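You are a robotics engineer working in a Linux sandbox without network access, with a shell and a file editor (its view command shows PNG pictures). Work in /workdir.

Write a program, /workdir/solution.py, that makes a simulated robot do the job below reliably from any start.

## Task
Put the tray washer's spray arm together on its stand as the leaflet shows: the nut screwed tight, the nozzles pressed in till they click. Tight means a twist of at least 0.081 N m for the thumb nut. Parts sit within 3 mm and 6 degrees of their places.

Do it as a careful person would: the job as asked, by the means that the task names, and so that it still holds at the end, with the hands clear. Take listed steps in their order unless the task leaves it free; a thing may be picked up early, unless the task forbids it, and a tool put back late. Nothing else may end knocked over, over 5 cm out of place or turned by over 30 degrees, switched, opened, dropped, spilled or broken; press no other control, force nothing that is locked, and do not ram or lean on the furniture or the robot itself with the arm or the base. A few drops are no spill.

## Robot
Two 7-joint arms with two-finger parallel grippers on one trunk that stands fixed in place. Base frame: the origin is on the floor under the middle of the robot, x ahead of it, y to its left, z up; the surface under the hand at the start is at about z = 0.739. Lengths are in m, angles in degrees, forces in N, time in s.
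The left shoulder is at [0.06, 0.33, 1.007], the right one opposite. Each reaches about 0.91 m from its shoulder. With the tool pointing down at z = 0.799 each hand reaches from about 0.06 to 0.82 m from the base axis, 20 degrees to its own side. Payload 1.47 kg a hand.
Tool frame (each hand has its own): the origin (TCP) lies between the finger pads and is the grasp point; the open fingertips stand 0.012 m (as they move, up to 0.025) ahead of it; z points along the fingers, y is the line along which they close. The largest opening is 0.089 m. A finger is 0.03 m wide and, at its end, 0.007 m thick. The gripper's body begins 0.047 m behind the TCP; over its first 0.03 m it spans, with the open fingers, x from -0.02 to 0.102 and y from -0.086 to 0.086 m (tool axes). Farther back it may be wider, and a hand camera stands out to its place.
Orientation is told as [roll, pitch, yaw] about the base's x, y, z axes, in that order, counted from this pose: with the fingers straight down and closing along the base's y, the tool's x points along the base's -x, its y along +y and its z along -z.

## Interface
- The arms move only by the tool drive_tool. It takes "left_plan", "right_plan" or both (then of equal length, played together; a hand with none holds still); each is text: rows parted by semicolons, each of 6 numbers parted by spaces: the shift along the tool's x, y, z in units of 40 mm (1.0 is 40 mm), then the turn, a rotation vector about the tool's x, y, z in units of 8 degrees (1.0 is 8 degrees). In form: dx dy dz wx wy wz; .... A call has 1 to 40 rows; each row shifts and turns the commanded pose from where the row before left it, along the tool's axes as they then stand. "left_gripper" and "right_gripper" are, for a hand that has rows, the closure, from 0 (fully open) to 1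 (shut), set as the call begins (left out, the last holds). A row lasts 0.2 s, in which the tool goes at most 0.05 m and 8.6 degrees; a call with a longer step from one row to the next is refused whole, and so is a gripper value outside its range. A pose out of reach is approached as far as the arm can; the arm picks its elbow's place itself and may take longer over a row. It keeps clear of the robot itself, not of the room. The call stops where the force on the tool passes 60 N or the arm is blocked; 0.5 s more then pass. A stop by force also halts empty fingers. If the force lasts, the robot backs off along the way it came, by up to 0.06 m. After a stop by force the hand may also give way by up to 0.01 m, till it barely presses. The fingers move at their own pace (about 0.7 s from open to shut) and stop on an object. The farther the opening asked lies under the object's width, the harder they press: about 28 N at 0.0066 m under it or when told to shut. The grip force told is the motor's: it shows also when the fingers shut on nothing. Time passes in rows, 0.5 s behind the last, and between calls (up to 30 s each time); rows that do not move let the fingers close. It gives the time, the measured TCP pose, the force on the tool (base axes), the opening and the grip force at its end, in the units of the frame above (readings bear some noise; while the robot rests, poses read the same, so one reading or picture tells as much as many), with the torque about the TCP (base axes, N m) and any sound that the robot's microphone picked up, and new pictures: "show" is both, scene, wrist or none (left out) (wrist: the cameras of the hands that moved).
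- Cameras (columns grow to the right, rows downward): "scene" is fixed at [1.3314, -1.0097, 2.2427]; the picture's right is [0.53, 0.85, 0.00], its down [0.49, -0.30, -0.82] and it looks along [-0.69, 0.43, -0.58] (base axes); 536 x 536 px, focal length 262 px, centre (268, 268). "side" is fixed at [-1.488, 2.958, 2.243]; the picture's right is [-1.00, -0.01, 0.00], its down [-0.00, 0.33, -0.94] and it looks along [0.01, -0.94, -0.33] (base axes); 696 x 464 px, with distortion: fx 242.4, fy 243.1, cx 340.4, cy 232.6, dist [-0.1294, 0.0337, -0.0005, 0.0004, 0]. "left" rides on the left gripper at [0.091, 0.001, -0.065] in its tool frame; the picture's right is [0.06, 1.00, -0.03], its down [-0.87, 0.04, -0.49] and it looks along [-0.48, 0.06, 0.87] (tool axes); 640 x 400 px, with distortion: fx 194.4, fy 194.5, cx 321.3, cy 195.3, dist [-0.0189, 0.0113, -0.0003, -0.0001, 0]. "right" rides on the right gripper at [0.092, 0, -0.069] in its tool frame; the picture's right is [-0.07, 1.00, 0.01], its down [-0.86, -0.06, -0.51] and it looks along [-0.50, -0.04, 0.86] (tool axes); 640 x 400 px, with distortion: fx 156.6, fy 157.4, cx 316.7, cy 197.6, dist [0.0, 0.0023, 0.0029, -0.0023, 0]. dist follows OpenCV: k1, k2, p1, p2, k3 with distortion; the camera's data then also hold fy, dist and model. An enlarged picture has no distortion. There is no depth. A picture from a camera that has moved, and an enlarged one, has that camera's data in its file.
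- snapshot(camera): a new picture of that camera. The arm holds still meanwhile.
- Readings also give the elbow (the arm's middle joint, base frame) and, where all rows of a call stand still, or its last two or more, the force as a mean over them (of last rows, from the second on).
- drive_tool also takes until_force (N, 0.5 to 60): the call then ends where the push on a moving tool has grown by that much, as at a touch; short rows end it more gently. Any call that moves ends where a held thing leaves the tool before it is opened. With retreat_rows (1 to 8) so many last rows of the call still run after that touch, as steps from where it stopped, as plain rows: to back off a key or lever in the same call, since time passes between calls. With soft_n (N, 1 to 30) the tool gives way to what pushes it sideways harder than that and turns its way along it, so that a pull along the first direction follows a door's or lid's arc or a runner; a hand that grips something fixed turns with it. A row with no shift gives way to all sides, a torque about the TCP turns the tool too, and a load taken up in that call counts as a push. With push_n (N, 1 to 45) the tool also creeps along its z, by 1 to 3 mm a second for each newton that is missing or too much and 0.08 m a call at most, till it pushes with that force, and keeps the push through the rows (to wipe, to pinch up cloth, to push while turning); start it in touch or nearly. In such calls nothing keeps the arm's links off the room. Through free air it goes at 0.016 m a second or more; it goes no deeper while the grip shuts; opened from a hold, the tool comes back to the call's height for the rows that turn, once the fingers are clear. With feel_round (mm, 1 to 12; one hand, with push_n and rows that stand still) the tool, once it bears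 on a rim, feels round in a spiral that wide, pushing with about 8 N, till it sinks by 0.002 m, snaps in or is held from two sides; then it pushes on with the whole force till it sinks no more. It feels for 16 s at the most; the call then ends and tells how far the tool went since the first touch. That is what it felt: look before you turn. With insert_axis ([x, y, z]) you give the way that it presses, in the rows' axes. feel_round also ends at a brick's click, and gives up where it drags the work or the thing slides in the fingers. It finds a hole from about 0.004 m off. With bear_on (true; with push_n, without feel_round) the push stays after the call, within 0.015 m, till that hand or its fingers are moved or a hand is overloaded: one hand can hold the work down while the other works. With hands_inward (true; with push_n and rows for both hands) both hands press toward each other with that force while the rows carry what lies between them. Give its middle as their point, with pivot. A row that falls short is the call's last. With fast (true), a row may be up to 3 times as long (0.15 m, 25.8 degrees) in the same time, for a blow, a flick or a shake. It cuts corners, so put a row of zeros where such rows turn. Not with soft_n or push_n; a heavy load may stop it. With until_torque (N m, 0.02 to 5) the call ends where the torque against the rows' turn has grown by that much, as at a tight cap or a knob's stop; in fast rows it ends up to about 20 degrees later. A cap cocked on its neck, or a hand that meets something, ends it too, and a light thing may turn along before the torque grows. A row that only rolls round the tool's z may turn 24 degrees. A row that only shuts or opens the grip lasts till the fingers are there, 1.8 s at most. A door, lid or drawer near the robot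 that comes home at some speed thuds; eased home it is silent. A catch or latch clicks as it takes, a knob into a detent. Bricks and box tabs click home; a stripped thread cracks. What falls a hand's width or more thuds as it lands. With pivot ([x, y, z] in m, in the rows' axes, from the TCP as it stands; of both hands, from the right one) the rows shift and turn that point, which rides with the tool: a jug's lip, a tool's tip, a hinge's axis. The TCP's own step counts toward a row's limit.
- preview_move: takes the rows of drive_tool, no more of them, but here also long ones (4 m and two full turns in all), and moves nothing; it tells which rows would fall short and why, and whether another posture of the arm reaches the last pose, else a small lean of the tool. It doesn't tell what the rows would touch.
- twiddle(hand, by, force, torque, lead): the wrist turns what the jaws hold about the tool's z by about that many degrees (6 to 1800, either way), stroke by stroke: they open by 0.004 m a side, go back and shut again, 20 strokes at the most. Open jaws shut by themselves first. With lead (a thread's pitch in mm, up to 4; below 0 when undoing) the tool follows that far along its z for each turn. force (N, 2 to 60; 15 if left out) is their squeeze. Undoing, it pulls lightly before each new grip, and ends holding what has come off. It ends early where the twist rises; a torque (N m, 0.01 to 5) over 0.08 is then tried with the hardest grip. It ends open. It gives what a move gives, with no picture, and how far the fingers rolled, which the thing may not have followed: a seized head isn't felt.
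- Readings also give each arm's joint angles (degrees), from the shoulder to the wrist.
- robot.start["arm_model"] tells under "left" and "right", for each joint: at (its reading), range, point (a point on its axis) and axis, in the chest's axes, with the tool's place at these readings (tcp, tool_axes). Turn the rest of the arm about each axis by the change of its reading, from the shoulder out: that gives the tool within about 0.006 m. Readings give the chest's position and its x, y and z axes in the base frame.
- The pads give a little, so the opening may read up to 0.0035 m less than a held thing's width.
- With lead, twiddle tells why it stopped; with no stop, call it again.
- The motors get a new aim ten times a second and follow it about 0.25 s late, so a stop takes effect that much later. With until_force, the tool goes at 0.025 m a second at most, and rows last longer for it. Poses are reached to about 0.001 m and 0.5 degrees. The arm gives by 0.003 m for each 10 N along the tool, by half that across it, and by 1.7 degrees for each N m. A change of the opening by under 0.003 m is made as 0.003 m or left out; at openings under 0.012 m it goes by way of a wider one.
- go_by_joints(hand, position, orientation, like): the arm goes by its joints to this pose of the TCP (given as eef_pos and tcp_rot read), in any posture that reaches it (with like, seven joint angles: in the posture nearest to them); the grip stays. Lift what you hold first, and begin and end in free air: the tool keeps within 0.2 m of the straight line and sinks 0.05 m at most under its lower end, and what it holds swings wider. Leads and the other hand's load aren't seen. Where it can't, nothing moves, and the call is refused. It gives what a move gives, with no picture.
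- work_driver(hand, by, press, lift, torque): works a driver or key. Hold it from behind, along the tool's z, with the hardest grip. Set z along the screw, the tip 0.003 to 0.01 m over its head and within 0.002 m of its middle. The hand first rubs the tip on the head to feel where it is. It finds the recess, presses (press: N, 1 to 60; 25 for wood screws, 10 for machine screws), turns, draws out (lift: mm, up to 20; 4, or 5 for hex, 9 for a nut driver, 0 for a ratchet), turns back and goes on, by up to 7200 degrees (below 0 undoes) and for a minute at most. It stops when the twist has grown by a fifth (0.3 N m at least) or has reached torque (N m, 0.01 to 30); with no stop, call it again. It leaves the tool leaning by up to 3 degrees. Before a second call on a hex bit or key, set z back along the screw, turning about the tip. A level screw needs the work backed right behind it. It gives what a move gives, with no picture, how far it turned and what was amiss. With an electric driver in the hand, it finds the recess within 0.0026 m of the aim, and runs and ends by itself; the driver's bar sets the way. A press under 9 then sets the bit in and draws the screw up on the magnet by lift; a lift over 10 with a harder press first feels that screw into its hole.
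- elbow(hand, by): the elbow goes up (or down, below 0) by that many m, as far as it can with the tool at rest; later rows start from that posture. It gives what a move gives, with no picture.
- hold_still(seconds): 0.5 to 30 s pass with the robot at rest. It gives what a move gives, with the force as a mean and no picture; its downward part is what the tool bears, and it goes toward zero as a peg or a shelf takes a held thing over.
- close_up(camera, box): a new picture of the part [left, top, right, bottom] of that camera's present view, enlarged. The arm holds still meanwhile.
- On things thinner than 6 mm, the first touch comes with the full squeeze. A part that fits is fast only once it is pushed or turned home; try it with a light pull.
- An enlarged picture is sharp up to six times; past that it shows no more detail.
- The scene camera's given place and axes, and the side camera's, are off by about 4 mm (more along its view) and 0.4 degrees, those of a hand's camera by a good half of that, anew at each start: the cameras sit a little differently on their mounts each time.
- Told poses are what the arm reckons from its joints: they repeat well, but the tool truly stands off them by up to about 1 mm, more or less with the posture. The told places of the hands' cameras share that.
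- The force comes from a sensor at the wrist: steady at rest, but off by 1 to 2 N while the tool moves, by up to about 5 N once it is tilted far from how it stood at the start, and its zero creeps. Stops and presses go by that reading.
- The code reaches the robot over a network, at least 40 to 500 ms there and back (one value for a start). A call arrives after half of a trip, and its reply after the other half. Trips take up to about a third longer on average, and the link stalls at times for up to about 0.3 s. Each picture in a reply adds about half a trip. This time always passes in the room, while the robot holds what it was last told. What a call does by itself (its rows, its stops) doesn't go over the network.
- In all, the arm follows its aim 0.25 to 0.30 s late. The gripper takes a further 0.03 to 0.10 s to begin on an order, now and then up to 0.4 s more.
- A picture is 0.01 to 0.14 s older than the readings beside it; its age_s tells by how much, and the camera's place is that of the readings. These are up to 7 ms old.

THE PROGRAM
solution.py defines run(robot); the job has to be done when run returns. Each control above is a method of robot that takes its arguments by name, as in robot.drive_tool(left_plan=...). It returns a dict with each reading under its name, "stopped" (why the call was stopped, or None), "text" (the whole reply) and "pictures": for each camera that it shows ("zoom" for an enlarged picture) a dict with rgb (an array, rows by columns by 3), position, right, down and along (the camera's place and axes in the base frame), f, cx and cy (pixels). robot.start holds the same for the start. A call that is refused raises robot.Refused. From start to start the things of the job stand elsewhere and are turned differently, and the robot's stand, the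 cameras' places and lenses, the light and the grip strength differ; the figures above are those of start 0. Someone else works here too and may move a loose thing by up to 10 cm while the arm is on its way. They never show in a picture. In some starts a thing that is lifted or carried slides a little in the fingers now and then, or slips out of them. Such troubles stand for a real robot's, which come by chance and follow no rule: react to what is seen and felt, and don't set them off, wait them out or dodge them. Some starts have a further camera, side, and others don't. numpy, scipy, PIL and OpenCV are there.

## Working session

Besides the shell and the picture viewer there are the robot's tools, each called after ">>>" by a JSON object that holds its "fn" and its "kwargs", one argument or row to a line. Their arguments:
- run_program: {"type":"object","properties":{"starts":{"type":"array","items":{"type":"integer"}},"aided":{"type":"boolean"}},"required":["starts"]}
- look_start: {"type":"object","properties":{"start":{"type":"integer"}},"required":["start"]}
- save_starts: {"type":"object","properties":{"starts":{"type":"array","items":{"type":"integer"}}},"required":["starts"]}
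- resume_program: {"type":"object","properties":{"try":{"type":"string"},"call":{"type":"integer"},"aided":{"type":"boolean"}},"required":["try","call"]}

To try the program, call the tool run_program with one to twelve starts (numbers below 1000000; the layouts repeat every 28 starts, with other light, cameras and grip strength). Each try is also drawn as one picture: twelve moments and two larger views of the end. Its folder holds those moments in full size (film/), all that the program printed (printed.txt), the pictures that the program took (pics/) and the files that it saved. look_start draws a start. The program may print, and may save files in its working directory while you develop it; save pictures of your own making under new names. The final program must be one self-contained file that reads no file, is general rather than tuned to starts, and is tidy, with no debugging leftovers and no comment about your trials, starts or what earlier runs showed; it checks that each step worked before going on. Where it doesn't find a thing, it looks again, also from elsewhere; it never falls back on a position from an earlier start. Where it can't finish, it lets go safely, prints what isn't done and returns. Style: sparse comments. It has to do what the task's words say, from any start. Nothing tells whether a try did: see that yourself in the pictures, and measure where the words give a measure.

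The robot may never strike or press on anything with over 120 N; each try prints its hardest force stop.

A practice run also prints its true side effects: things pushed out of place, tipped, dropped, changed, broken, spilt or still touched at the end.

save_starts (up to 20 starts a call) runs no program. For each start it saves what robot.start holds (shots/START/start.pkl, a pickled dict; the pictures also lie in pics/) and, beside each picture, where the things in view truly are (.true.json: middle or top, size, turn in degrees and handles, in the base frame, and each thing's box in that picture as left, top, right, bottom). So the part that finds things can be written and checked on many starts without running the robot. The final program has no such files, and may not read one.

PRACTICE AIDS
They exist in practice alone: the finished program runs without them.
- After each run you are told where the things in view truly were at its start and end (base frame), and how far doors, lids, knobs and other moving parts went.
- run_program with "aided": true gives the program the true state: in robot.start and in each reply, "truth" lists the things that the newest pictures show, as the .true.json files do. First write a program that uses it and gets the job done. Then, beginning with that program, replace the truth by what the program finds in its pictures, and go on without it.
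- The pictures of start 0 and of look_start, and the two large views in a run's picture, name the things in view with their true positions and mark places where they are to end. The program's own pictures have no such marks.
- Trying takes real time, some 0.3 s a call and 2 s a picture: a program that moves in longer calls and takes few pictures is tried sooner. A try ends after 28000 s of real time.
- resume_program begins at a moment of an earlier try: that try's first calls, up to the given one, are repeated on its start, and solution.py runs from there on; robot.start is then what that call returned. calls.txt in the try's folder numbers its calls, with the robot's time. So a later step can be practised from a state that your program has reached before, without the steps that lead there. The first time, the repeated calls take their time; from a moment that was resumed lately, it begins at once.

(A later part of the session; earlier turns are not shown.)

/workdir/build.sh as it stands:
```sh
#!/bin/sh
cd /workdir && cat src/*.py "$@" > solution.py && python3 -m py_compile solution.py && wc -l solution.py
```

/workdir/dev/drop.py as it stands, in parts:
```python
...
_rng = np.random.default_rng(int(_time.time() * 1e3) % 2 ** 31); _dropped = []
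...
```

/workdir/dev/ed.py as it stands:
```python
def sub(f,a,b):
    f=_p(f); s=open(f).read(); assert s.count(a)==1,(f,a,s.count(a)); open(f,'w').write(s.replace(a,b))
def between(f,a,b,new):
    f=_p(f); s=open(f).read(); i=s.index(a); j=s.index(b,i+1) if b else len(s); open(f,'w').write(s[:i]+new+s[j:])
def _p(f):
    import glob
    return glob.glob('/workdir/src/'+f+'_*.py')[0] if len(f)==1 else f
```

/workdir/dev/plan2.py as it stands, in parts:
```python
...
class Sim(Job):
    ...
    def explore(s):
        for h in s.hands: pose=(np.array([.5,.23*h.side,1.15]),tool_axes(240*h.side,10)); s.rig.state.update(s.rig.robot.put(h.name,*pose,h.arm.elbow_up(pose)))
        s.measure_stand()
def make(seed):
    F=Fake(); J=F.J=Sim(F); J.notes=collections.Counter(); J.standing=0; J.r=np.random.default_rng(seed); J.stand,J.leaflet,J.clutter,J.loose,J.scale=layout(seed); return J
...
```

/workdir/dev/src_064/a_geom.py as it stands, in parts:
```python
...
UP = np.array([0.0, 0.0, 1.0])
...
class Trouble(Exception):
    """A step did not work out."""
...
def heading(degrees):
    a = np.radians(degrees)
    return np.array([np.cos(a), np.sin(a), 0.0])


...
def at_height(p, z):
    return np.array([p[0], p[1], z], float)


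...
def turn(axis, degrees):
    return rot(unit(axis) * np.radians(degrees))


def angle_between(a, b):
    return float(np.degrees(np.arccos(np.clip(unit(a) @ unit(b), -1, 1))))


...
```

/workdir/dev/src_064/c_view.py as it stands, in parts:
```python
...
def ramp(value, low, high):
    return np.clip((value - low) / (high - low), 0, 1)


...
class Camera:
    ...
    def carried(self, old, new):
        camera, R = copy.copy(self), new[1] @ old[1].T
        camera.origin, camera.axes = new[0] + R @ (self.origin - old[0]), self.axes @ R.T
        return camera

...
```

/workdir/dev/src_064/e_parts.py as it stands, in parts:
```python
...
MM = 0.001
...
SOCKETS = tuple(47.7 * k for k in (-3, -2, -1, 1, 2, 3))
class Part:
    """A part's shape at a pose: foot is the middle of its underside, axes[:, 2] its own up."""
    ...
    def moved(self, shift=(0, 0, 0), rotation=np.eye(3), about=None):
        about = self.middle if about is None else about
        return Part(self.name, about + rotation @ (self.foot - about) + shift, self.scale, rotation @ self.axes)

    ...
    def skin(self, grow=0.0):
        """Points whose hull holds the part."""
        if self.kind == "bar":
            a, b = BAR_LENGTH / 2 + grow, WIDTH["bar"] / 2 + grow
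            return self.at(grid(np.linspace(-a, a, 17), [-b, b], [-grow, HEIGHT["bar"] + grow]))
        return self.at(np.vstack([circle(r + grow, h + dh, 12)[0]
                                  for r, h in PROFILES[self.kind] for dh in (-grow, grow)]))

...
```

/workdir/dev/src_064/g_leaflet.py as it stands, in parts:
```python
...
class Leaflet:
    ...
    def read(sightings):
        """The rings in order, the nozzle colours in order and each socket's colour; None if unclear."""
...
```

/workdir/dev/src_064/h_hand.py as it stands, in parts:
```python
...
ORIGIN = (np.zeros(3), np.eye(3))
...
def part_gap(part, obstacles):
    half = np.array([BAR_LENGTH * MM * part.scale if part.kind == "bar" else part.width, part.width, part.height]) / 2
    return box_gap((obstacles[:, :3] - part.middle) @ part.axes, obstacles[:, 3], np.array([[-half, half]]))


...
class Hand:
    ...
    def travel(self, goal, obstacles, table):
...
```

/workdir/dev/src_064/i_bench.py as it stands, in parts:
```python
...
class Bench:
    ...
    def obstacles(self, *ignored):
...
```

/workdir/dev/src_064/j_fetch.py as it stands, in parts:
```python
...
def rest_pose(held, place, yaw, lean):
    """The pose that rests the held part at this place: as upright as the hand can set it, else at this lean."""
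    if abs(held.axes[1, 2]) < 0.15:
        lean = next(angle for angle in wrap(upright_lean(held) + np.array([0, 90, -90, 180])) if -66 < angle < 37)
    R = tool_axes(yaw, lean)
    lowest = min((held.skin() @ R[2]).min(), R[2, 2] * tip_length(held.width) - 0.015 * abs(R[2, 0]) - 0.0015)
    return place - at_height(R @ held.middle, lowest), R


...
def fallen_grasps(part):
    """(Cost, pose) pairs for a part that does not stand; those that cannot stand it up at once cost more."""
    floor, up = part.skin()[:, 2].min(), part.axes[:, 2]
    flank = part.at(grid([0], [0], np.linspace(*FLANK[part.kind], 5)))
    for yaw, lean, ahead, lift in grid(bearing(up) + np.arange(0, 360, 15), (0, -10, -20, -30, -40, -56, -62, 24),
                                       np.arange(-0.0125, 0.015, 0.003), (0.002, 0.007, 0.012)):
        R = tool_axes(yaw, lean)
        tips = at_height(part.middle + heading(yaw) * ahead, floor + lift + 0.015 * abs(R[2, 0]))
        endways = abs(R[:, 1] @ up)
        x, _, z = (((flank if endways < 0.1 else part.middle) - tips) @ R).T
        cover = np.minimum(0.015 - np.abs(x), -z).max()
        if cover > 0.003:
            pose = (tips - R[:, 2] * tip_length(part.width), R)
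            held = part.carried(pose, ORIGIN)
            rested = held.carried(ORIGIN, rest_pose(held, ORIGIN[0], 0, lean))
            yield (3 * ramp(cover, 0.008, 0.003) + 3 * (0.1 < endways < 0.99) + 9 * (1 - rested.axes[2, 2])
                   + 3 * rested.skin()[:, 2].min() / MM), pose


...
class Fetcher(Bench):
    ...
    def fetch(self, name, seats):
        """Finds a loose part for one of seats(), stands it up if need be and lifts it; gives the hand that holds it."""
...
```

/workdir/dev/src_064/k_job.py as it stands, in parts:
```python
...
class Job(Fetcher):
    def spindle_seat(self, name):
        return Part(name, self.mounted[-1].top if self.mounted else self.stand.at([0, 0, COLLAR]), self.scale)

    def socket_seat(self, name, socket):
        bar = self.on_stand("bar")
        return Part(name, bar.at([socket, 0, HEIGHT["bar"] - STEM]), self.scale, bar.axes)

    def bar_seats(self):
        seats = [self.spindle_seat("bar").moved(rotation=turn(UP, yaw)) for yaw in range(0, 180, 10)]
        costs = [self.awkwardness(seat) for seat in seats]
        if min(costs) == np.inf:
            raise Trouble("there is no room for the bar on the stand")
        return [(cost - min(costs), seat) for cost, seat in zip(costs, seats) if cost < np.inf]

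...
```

```bash
cd /workdir && grep -nE "^ *(>|!!) (take)|= examine" runs/064_start210/log.txt | awk -F: '$1>1600' | cut -c1-150 | head -30; python3 - <<'E'
exec(open('/workdir/dev/lib.py').read())
for name in ('red','green','yellow'):
  for tilt in (180,90,110,70,135,45):
    if name=='yellow' and tilt>90: continue
    p=Part(name,[0,0,0],1.0,turn(heading(30),tilt)); p=p.moved(-UP*p.skin()[:,2].min())
    best={}
    for c,pose in fallen_grasps(p):
        lean=round(-np.degrees(np.arcsin(pose[1][2,0])))
        held=p.carried(pose,ORIGIN); rp=rest_pose(held,ORIGIN[0],0,lean); r=held.carried(ORIGIN,rp)
        if c<best.get(lean,(99,))[0]: best[lean]=(round(c,1),round(angle_between(r.axes[:,2],UP)),round(r.skin()[:,2].min()*1e3,1))
    print(name,tilt,' '.join(f'{k}:{v[0]}/{v[1]}/{v[2]}' for k,v in sorted(best.items())))
E
```

```text
1621:     = examine <red [539.7 179.6 748.7] y8.0 t180.0 err[-0.3 -0.4 0.7] tt180> (cpu 3)
1623:   > take <red [539.7 179.6 748.7] y8.0 t180.0 err[-0.3 -0.4 0.7] tt180> left ([549 165.8 765.8] y124 l24)
1668:     = examine <red [540.3 180.8 744.3] y-0.4 t90.0 err[0.3 -0.2 1.3] tt90> (cpu 3)
1670:   > take <red [540.3 180.8 744.3] y-0.4 t90.0 err[0.3 -0.2 1.3] tt90> left ([540.1 160.6 763.3] y-90 l-56)
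1714:     = examine <red [540.7 180 747] y0.0 t0.0 err[-0.3 0 -1] tt0> (cpu 3)
1716:   > take <red [540.7 180 747] y0.0 t0.0 err[-0.3 0 -1] tt0> left ([540.7 180 772.2] y-90 l0)
red 180 -62:20.6/90/2.9 -56:24.4/90/4.2 -40:18.0/180/0.0 -30:18.0/180/0.0 -20:18.0/180/0.0 -10:18.0/180/0.0 0:18.0/180/0.0 24:18.0/180/0.0
red 90 -62:2.0/0/0.0 -56:2.3/0/0.0 -40:10.9/90/0.0 -30:10.8/90/0.0 -20:10.5/90/-0.0 -10:10.1/90/0.0 0:9.5/90/0.0 24:10.6/90/0.0
red 110 -62:10.9/90/0.0 -56:11.1/90/0.0 -40:10.8/90/-0.0 -30:10.0/90/0.1 -20:9.4/90/0.0 -10:10.1/90/0.0 0:10.7/90/-0.0 24:9.9/90/-0.0
red 70 -62:0.5/0/0.0 -56:0.6/0/0.0 -40:0.6/0/0.0 -30:10.4/90/0.0 -20:9.9/90/-0.0 -10:9.8/70/-0.0 0:9.2/70/-0.0 24:1.6/0/-0.0
red 135 -62:10.6/90/0.1 -56:10.5/90/0.0 -40:10.3/90/0.0 -30:11.3/90/0.0 -20:10.8/90/-0.0 -10:11.0/90/0.0 0:11.2/90/0.0 24:11.3/90/0.0
red 45 -62:0.0/0/0.0 -56:-0.0/0/-0.0 -40:0.0/0/0.0 -30:0.0/0/0.0 -20:-0.0/0/-0.0 -10:-0.0/0/-0.0 0:0.0/0/0.0 24:0.0/0/0.0
green 180 -62:16.2/90/1.4 -56:27.9/90/5.8 -40:19.9/180/0.0 -30:19.7/180/0.0 -20:19.2/180/0.0 -10:18.9/180/0.0 0:18.0/180/-0.0 24:19.6/180/0.0
green 90 -62:6.2/0/1.5 -56:9.0/90/-0.0 -40:9.0/90/-0.0 -30:9.0/90/-0.0 -20:9.0/90/0.0 -10:9.0/90/0.0 0:9.0/90/-0.0 24:2.5/0/0.0
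green 110 -62:9.3/90/0.1 -56:9.0/90/0.0 -40:9.0/90/-0.0 -30:9.0/90/0.0 -20:9.0/90/0.0 -10:9.0/90/0.0 0:9.0/90/0.0 24:9.0/90/0.0
green 70 -62:-0.0/0/-0.0 -56:1.0/0/-0.0 -40:1.4/0/0.0 -30:8.9/70/0.0 -20:8.9/70/0.0 -10:8.9/70/0.0 0:8.9/70/0.0 24:1.3/0/0.0
green 135 -62:9.0/90/0.0 -56:9.0/90/-0.0 -40:9.0/90/0.0 -30:9.0/90/-0.0 -20:9.0/90/-0.0 -10:9.0/90/0.0 0:9.2/90/0.0 24:9.1/90/-0.0
green 45 -62:0.2/0/-0.0 -56:0.0/0/0.0 -40:-0.0/0/-0.0 -30:0.0/0/0.0 -20:0.0/0/0.0 -10:0.0/0/0.0 0:0.5/0/-0.0 24:0.0/0/-0.0
yellow 90 -62:9.0/90/0.0 -56:9.0/90/0.0 -40:9.0/90/0.0 -30:9.0/90/0.0 -20:9.0/90/-0.0 -10:9.0/90/0.0 0:9.0/90/0.0 24:2.4/0/0.0
yellow 70 -62:1.3/0/0.0 -56:2.5/0/-0.0 -40:3.2/0/0.4 -30:8.9/70/-0.0 -20:8.9/70/-0.0 -10:8.9/70/0.0 0:8.9/70/-0.0 24:2.8/0/-0.0
yellow 45 -62:1.7/0/-0.0 -56:1.6/0/0.0 -40:1.2/0/0.3 -30:1.4/0/0.2 -20:2.2/0/-0.0 -10:1.7/0/0.0 0:1.9/0/0.2 24:1.7/0/-0.0
```

```bash
cd /workdir && python3 - <<'E'
exec(open('dev/ed.py').read())
sub('j','''            yield (3 * ramp(cover, 0.008, 0.003) + 3 * (0.1 < endways < 0.99) + 9 * (1 - rested.axes[2, 2])
                   + 3 * rested.skin()[:, 2].min() / MM), pose''','''            yield (3 * ramp(cover, 0.008, 0.003) + 3 * (0.1 < endways < 0.99) + 3 * rested.skin()[:, 2].min() / MM
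                   + np.interp(rested.axes[2, 2], (-1, 0, 1), (35, 12, 0))), pose''')
sub('j','if -66 < angle < 37','if -68 < angle < 37')
E
cat > dev/fl.py <<'E'
exec(open('/workdir/dev/plan2.py').read().split("if __name__")[0])
def trial(a):
    seed,name,tilt=a; J=make(seed); J.explore(); r=np.random.default_rng(seed); J.loose=[p for p in J.loose if p.name not in(name,'bar')]
    for n in('yellow','bar'): J.mounted.append(J.spindle_seat(n))
    J.mounted[1]=min([(c,s) for c,s in J.bar_seats()],key=lambda x:x[0])[1].moved(-UP*.019)
    while True:
        p=Part(name,[r.uniform(.5,.85),r.uniform(-.35,.35),0],J.scale,turn(heading(r.uniform(0,360)),tilt)); p=p.moved(UP*(J.table-p.skin()[:,2].min()))
        if part_gap(p,J.obstacles())>.02: break
    J.loose.append(p); log=[]; c=J.close_on
    def close_on(h,q,pose): log.append('%d@%d'%(round(angle_between(q.axes[:,2],UP)),round(-np.degrees(np.arcsin(pose[1][2,0]))))); c(h,q,pose)
    J.close_on=close_on
    try: J.fetch(name,lambda:[(0,J.socket_seat(name,SOCKETS[1]) if name=='red' else J.spindle_seat(name))])
    except Exception as e: log.append(str(e))
    return a,p.foot[:2].round(2),' '.join(log[:9]),len(log)
if __name__=='__main__':
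    for r in mp.Pool(2).map(trial,[(s,n,t) for n,t in(('red',180),('green',180),('red',90),('green',90)) for s in range(int(sys.argv[1]),int(sys.argv[2]))],1): print(*r)
E
timeout 550 python3 dev/fl.py 0 10 2>&1 | tail -42 | cut -c1-150
```

```text
(0, 'red', 180) [ 0.72 -0.16] 180@24 90@-56 0@-20 3
(1, 'red', 180) [0.51 0.18] 180@24 90@24 0@0 3
(2, 'red', 180) [0.53 0.07] 180@24 90@-56 0@-10 3
(3, 'red', 180) [ 0.53 -0.18] 180@24 90@0 90@-56 0@0 4
(4, 'red', 180) [0.83 0.01] 180@-56 90@0 90@-56 0@-10 4
(5, 'red', 180) [0.78 0.22] 180@24 90@24 0@0 3
(6, 'red', 180) [ 0.69 -0.11] 180@24 90@24 0@0 3
(7, 'red', 180) [0.72 0.28] 180@24 90@0 90@-56 0@-10 4
(8, 'red', 180) [0.61 0.34] 180@24 90@-56 0@0 3
(9, 'red', 180) [ 0.8  -0.15] 180@24 90@0 90@-56 0@0 4
(0, 'green', 180) [ 0.72 -0.16] 180@-62 90@24 0@0 3
(1, 'green', 180) [0.51 0.18] 180@-62 90@24 0@0 3
(2, 'green', 180) [0.53 0.07] 180@-62 90@24 0@-10 3
(3, 'green', 180) [ 0.53 -0.18] 180@-62 90@24 0@0 3
(4, 'green', 180) [0.83 0.01] 180@-56 90@0 90@24 0@0 4
(5, 'green', 180) [0.78 0.22] 180@24 90@24 0@0 3
(6, 'green', 180) [ 0.69 -0.11] 180@-62 90@24 0@0 3
(7, 'green', 180) [ 0.58 -0.14] 180@-10 180@-62 90@0 90@24 0@0 5
(8, 'green', 180) [0.61 0.34] 180@-62 90@24 0@0 3
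(9, 'green', 180) [ 0.8  -0.15] 180@-56 90@24 0@0 3
(0, 'red', 90) [ 0.72 -0.16] 90@0 90@-56 0@-20 3
(1, 'red', 90) [0.51 0.18] 90@24 0@0 2
(2, 'red', 90) [0.53 0.07] 90@24 0@-10 2
(3, 'red', 90) [ 0.53 -0.18] 90@0 90@-56 0@0 3
(4, 'red', 90) [0.83 0.01] 90@-40 90@-62 0@-10 3
(5, 'red', 90) [0.78 0.22] 90@24 0@0 2
(6, 'red', 90) [ 0.69 -0.11] 90@0 90@24 0@0 3
(7, 'red', 90) [0.5  0.22] 90@0 90@-56 0@12 3
(8, 'red', 90) [0.61 0.34] 90@24 0@0 2
(9, 'red', 90) [ 0.8  -0.15] 90@24 90@-62 0@0 3
(0, 'green', 90) [ 0.72 -0.16] 90@-10 90@24 0@12 3
(1, 'green', 90) [0.51 0.18] 90@24 0@0 2
(2, 'green', 90) [0.53 0.07] 90@24 0@12 2
(3, 'green', 90) [ 0.53 -0.18] 90@0 90@24 0@0 3
(4, 'green', 90) [0.83 0.01] 90@-40 90@24 0@0 3
(5, 'green', 90) [0.78 0.22] 90@24 0@0 2
(6, 'green', 90) [0.63 0.34] 90@-10 90@24 0@0 3
(7, 'green', 90) [0.5  0.22] 90@24 0@0 2
(8, 'green', 90) [0.61 0.34] 90@24 0@0 2
(9, 'green', 90) [ 0.8  -0.15] 90@24 90@24 0@0 3
```

```bash
cd /workdir && cat dev/drop.py; grep -h "has left the fingers" runs/0[4-6]*/log.txt | sed 's/.*Trouble//' | sort | uniq -c
```

```text
# dev: injected drops
_rng = np.random.default_rng(int(_time.time() * 1e3) % 2 ** 31); _dropped = []
_close = Fetcher.close_on
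def _dropping(self, hand, part, pose):
    _close(self, hand, part, pose)
    if part.upright and len(_dropped) < 4 and _rng.random() < {'nozzle': .35, 'bar': .1}.get(part.kind, .2) and len(self.mounted) not in _dropped:
        _dropped.append(len(self.mounted)); p, R = hand.pose
        hand.drive(hand.rows(between((p, R), (p + at_height(_rng.normal(0, .006, 3), 0), turn(heading(_rng.uniform(0, 360)), 8) @ R), .02, 8)))
        held = hand.held; hand.grip(hand.opening + .006); hand.grip(0); hand.held = held; hand.check_load()
Fetcher.close_on = _dropping
     10 ('the bar has left the fingers')
      5 ('the black ring has left the fingers')
     31 ('the blue nozzle has left the fingers')
      5 ('the green nut has left the fingers')
     17 ('the red nozzle has left the fingers')
      2 ('the yellow ring has left the fingers')
```

```bash
cd /workdir && for f in runs/05[013]*/log.txt runs/06*/log.txt runs/046*/log.txt; do grep -B3 "has left the fingers" $f | grep -v "^--" | sed 's/^ *//; s/ r\[.*w/ w/; s/Trouble//' | cut -c1-75 | tr '\n' ';' | sed "s|!!\([^;]*\);|!!\1\n|g" | sed "s|^|$(basename $(dirname $f)) |"; done | cut -c1-260
```

```text
050_start60 #46 t60 drive r  p[650.4 -309.6 828.6] w32.3 T-0.01 ;#47 t61 drive r gripper=0.57 p[650.5 -309.4 829.1] w38.4 T-0.01 ;#48 t63 drive r gripper=1 p[650.5 -309.4 829.1] w0.0 T-0.01 ;!! take ('the yellow ring has left the fingers')
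050_start60 #237 t359 drive r  p[760 -277.4 830.8] w34.4 T-0.01 ;#238 t360 drive r gripper=0.546 p[760.3 -277 830.6] w40.0 T-0.01 ;#239 t361 drive r gripper=1 p[760.3 -277 830.4] w0.0 T-0.01 ;!! take ('the bar has left the fingers')
050_start60 #742 t1084 drive l  p[677.2 222.9 847.9] w17.6 T0.01 ;#743 t1085 drive l gripper=0.735 p[677.2 223.2 848] w23.7 T-0.01 ;#744 t1086 drive l gripper=1 p[677.2 223.2 848] w0.0 T-0.01 ;!! take ('the red nozzle has left the fingers')
050_start60 #895 t1299 drive l  p[605.1 240.4 841.8] w18.1 T0.02 ;#896 t1300 drive l gripper=0.729 p[605 240.3 841.8] w23.7 T0.02 ;#897 t1301 drive l gripper=1 p[605 240.3 841.8] w0.0 T0.02 ;!! take ('the red nozzle has left the fingers')
050_start73 #269 t531 drive l  p[626.3 259.9 846] w17.6 T0.0 ;#270 t532 drive l gripper=0.735 p[626.5 260.1 846] w23.2 T0.0 ;#271 t534 drive l gripper=1 p[626.5 260.1 846] w0.0 T-0.01 ;!! take ('the blue nozzle has left the fingers')
050_start73 #385 t710 drive l  p[635.4 266.1 855.3] w17.6 T-0.04 ;#386 t712 drive l gripper=0.735 p[635.3 265.7 855.4] w23.2 T-0.03 ;#387 t713 drive l gripper=1 p[635.3 265.7 855.4] w0.0 T-0.03 ;!! take ('the blue nozzle has left the fingers')
050_start73 #505 t916 drive l  p[714.2 205.3 843.1] w17.1 T0.04 ;#506 t918 drive l gripper=0.74 p[714.4 205 843.8] w23.2 T0.03 ;#507 t919 drive l gripper=1 p[714.4 205 843.8] w0.0 T0.03 ;!! take ('the red nozzle has left the fingers')
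050_start73 #705 t1267 drive l  p[593.6 174.6 837.9] w17.6 T0.02 stops so far: 1, the h;#706 t1268 drive l gripper=0.735 p[593.8 174.4 838.2] w23.5 T0.03 stops so ;#707 t1270 drive l gripper=1 p[593.8 174.4 838.2] w0.0 T0.04 stops so far: ;!! take ('the red no
050_start74 #281 t425 drive l  p[664.8 204.2 840] w17.7 T0.01 ;#282 t426 drive l gripper=0.734 p[665 205.3 839.8] w23.7 T0.0 ;#283 t427 drive l gripper=1 p[665 205.3 839.9] w0.0 T0.0 ;!! take ('the blue nozzle has left the fingers')
050_start74 #354 t519 drive l  p[639.8 317.9 839.6] w17.9 T0.01 ;#355 t520 drive l gripper=0.731 p[639.9 318.2 839.6] w23.9 T0.0 ;#356 t521 drive l gripper=1 p[639.9 318.2 839.6] w0.0 T0.0 ;!! take ('the blue nozzle has left the fingers')
050_start74 #610 t858 drive l  p[682.3 274.6 840.8] w17.9 T-0.03 ;#611 t859 drive l gripper=0.731 p[682.4 274.6 840.8] w23.9 T-0.03 ;#612 t860 drive l gripper=1 p[682.3 274.6 840.8] w0.0 T-0.03 ;!! take ('the red nozzle has left the fingers')
050_start74 #729 t1014 drive l  p[687.8 274.2 850.6] w17.7 T-0.03 ;#730 t1015 drive l gripper=0.734 p[687.6 274.6 850.4] w23.7 T-0.02 ;#731 t1016 drive l gripper=1 p[687.6 274.5 850.4] w0.0 T-0.02 ;!! take ('the red nozzle has left the fingers')
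050_start77 #100 t162 drive r  p[543.9 -232.9 814.9] w31.5 T-0.01 ;#101 t163 drive r gripper=0.579 p[543.8 -232.9 814.9] w37.6 T-0.01 ;#102 t164 drive r gripper=1 p[543.8 -232.9 814.9] w0.0 T-0.01 ;!! take ('the black ring has left the fingers')
050_start77 #255 t448 drive l  p[681.1 329.9 833.6] w17.6 T0.0 ;#256 t449 drive l gripper=0.735 p[680.9 330 833.7] w23.5 T0.01 ;#257 t450 drive l gripper=1 p[680.8 330 833.6] w0.0 T0.01 ;!! take ('the blue nozzle has left the fingers')
050_start77 #342 t553 drive l  p[793 305.2 835.1] w17.6 T-0.01 ;#343 t554 drive l gripper=0.735 p[793.1 305.7 834.9] w23.1 T0.01 ;#344 t556 drive l gripper=1 p[793.1 305.7 834.9] w0.0 T0.01 ;!! take ('the blue nozzle has left the fingers')
050_start77 #621 t904 drive l  p[718.2 311.3 833.2] w17.6 T0.01 ;#622 t905 drive l gripper=0.735 p[718.3 311.4 833.1] w23.5 T0.0 ;#623 t906 drive l gripper=1 p[718.3 311.4 833.1] w0.0 T0.01 ;!! take ('the red nozzle has left the fingers')
050_start78 #226 t354 drive l  p[701.3 115.6 839.8] w18.4 T-0.01 ;#227 t355 drive l gripper=0.726 p[702.3 117.7 840.5] w24.0 T-0.02 ;#228 t356 drive l gripper=1 p[702.3 117.7 840.4] w0.0 T-0.02 ;!! take ('the blue nozzle has left the fingers')
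050_start78 #535 t778 drive l  p[603.9 248.6 834] w18.4 T0.0 ;#536 t779 drive l gripper=0.726 p[603.7 248.1 834] w24.0 T0.0 ;#537 t781 drive l gripper=1 p[603.7 248.1 833.9] w0.0 T0.0 ;!! take ('the blue nozzle has left the fingers')
050_start78 #673 t951 drive r  p[632 88.5 839.9] w 1: the arm is stretched; short by 0.;#674 t952 drive r gripper=0.73 p[631.9 88.5 839.7] w24.0 T-0.02 ;#675 t953 drive r gripper=1 p[631.9 88.5 839.7] w0.0 T-0.03 ;!! take ('the red nozzle has left the fingers'
050_start78 #805 t1124 drive l  p[601.5 247.4 832.4] w17.5 T-0.03 ;#806 t1125 drive l gripper=0.736 p[601.2 247 832.3] w23.6 T-0.03 ;#807 t1126 drive l gripper=1 p[601.2 247 832.3] w0.0 T-0.03 ;!! take ('the red nozzle has left the fingers')
050_start80 #111 t155 drive r  p[522.9 162.4 826.5] w27.6 T0.02 ;#112 t156 drive r gripper=0.622 p[523 161.6 826.6] w33.6 T0.02 ;#113 t158 drive r gripper=1 p[523 161.6 826.6] w0.0 T0.01 ;!! take ('the green nut has left the fingers')
050_start80 #279 t478 drive l  p[674.2 126.4 843.3] w17.5 T-0.01 ;#280 t479 drive l gripper=0.736 p[675.8 127.6 843.6] w23.1 T-0.01 ;#281 t480 drive l gripper=1 p[675.5 128.5 843.7] w0.0 T-0.01 ;!! take ('the blue nozzle has left the fingers')
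050_start80 #327 t531 drive l  p[694.8 165.4 842.7] w17.5 T-0.01 ;#328 t532 drive l gripper=0.736 p[694.7 165.2 842.9] w23.1 T-0.01 ;#329 t533 drive l gripper=1 p[694.7 165.2 842.9] w0.0 T-0.01 ;!! take ('the blue nozzle has left the fingers')
050_start80 #406 t628 drive l  p[680.6 146.3 851.9] w17.5 T-0.01 ;#407 t629 drive l gripper=0.736 p[680.6 146.4 851.8] w23.1 T-0.01 ;#408 t630 drive l gripper=1 p[680.6 146.4 851.8] w0.0 T-0.01 ;!! take ('the blue nozzle has left the fingers')
050_start81 #268 t419 drive l  p[707.3 307.1 838.8] w18.5 T0.01 ;#269 t420 drive l gripper=0.725 p[707.4 307.2 839.4] w24.1 T0.0 ;#270 t421 drive l gripper=1 p[707.4 307.2 839.5] w0.0 T0.0 ;!! take ('the blue nozzle has left the fingers')
050_start81 #344 t505 drive l  p[706.6 181.3 838.5] w18.8 T-0.01 ;#345 t506 drive l gripper=0.721 p[707.3 181 838.1] w24.4 T-0.01 ;#346 t507 drive l gripper=1 p[707.4 181.1 839.2] w0.0 T-0.01 ;!! take ('the blue nozzle has left the fingers')
050_start81 #495 t704 drive l  p[528.8 298.1 830.8] w18.8 T0.0 ;#496 t704 drive l gripper=0.721 p[528.9 298.5 830.9] w24.4 T0.0 ;#497 t706 drive l gripper=1 p[528.9 298.5 830.9] w0.0 T-0.01 ;!! take ('the blue nozzle has left the fingers')
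050_start81 #696 t950 drive l  p[726.2 274.9 839.6] w18.5 T0.0 ;#697 t952 drive l gripper=0.725 p[726.1 274.9 839.4] w24.1 T-0.02 ;#698 t953 drive l gripper=1 p[726.1 274.9 839.4] w0.0 T-0.01 ;!! take ('the red nozzle has left the fingers')
050_start96 #96 t130 drive r  p[555.7 -286.9 827.6] w32.8 T0.01 ;#97 t131 drive r gripper=0.564 p[555.7 -286.4 827.8] w38.8 T0.0 ;#98 t132 drive r gripper=1 p[555.6 -286.4 827.8] w0.0 T0.0 ;!! take ('the black ring has left the fingers')
050_start96 fit <black [599.5 -299.2 818.2] y30.1 t89.4 err[0.5 0.8 -0.8] tt90> q0.76 ;> put_down right;#155 t220 go_by r  p[595.8 -292.4 832.9] w the measured one;!! put_down ('the black ring has left the fingers')
050_start96 #363 t532 drive l  p[545.1 307.4 846.1] w18.4 T-0.01 ;#364 t533 drive l gripper=0.726 p[545.1 307.2 846] w24.0 T-0.01 ;#365 t534 drive l gripper=1 p[545.1 307.2 846] w0.0 T-0.01 ;!! take ('the blue nozzle has left the fingers')
050_start96 #684 t930 drive l  p[583.9 259.8 848.1] w18.4 T0.01 ;#685 t931 drive l gripper=0.726 p[583.8 259 848] w24.0 T0.0 ;#686 t932 drive l gripper=1 p[583.8 259 847.9] w0.0 T0.0 ;!! take ('the red nozzle has left the fingers')
053_start100 #63 t89 drive l until_force=6 p[537.5 161.8 765.6] w49.6 T0.0 ;#64 t90 drive l gripper=1 p[537.2 161.9 765.5] w34.8 T0.03 ;#65 t92 drive l  p[537 162 805.7] w the measured one;!! close_on ('the bar has left the fingers')
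053_start84 fit <blue [604.4 -215.3 812.1] y89.9 t0.1 err[-0.6 -0.3 -1.9] tt0> q0.53 ;fit <blue [604.4 -215.2 812.4] y89.9 t0.2 err[-0.6 -0.2 -1.6] tt0> q0.52 ;#384 t464 go_by r  p[603.6 -214.8 891.2] w the measured one;!! present ('the blue nozzle has left th
053_start85 fit <blue [550.7 -272.4 815.6] y-59.9 t0.2 err[-0.3 0.6 0.6] tt0> q0.63 ;#450 t631 go_by r  p[550.5 -271.1 931.8] w18.5 T0.01 ;#451 t633 go_by r  p[603.7 -185.3 944.9] w the measured one;!! present ('the blue nozzle has left the fingers')
053_start85 fit <red [520.2 -231.2 815.7] y14.6 t0.1 err[0.2 -0.2 0.7] tt0> q0.65 ;#609 t834 go_by r  p[519.9 -230.9 890.1] w18.9 T0.0 ;#610 t836 go_by r  p[586.1 -159.2 894.8] w the measured one;!! present ('the red nozzle has left the fingers')
053_start85 > put_down left;#747 t1014 go_by l  p[471.9 -74.7 873.5] w18.5 T0.04 ;#748 t1016 go_by l  p[511.7 28.4 834.7] w the measured one;!! put_down ('the red nozzle has left the fingers')
053_start95 #365 t548 drive l until_force=6 p[741.1 181.3 792.7] w30.8 T0.01 ;#366 t550 drive l gripper=1 p[741 181.3 792.6] w16.8 T0.01 ;#367 t551 drive l  p[741.5 181.9 837.4] w the measured one;!! close_on ('the blue nozzle has left the fingers')
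061_start100 fit <green [769.4 237.8 799] y-14.9 t0.1 err[-0.6 -0.2 0] tt0> q0.46 ;fit <green [770.5 237.5 800.2] y-14.9 t1.0 err[0.5 -0.5 1.2] tt0> q0.46 ;#100 t151 go_by l  p[769.5 237.8 892.7] w the measured one;!! present ('the green nut has left the finge
061_start87 #491 t659 drive r until_force=6 p[537.2 -217.8 782.4] w31.6 T0.0 ;#492 t660 drive r gripper=1 p[537.1 -217.8 782.3] w18.3 T0.0 ;#493 t662 drive r  p[537.3 -217.9 837.8] w the measured one;!! close_on ('the red nozzle has left the fingers')
064_start210 fit <red [749 167.6 809.3] y15.0 t0.4 err[-1 0.6 -0.7] tt0> q0.58 ;#451 t592 go_by l  p[746.9 167.4 938.5] w16.8 T-0.01 ;#452 t593 go_by l  p[747.1 167.2 939.2] w the measured one;!! present ('the red nozzle has left the fingers')
064_start214 #99 t138 drive r until_force=6 p[757.9 -88.1 767.3] w48.4 T-0.01 ;#100 t139 drive r gripper=1 p[757.6 -87.8 767.1] w34.4 T0.08 ;#101 t141 drive r  p[757.6 -87.7 809.6] w the measured one;!! close_on ('the bar has left the fingers')
064_start217 #340 t536 drive l until_force=6 p[785.9 292.6 779.8] w31.2 T0.0 ;#341 t538 drive l gripper=1 p[785.8 292.6 779.6] w17.6 T0.0 ;#342 t540 drive l  p[785.7 292.5 829.1] w the measured one;!! close_on ('the blue nozzle has left the fingers')
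064_start218 fit <yellow [621.9 -330.2 798.6] y-60.1 t0.0 err[-1.1 0.8 -1.4] tt0> q0.63 ;fit <yellow [622 -330.4 798.8] y-60.1 t0.3 err[-1 0.6 -1.2] tt0> q0.62 ;#64 t109 go_by r  p[622.6 -331.2 890.5] w the measured one;!! present ('the yellow ring has left th
064_start225 #83 t140 drive l until_force=6 p[468.3 271.9 765.4] w50.0 T-0.01 ;#84 t141 drive l gripper=1 p[468.4 271.9 765.6] w35.6 T-0.03 ;#85 t143 drive l  p[467.8 271.9 808.1] w the measured one;!! close_on ('the bar has left the fingers')
046_start72 #228 t387 drive l until_force=6 p[597.9 -150.5 784.3] w32.5 T0.01 ;#229 t389 drive l gripper=1 p[597.9 -150.4 784.3] w17.7 T0.02 ;#230 t391 drive l  p[597.4 -150.5 836.2] w the measured one;!! close_on ('the blue nozzle has left the fingers')
```

```bash
cd /workdir && python3 - <<'E'
exec(open('dev/ed.py').read())
sub('dev/drop.py','''        _dropped.append(len(self.mounted)); p, R = hand.pose
''','''        _dropped.append(len(self.mounted))
        if _rng.random() < .5 and part.kind != 'bar':
            with suppress(Trouble): self.travel(hand, (hand.pose[0] + at_height(self.stand.foot - part.foot, 0) * _rng.uniform(0, .9) + UP * _rng.uniform(.05, .09), hand.pose[1]))
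        p, R = hand.pose
        if not hand.held: raise Trouble('slipped')
''')
sub('dev/drop.py','len(_dropped) < 4','len(_dropped) < 3')
E
./build.sh dev/trace.py dev/drop.py
```

```text
2252 solution.py
```

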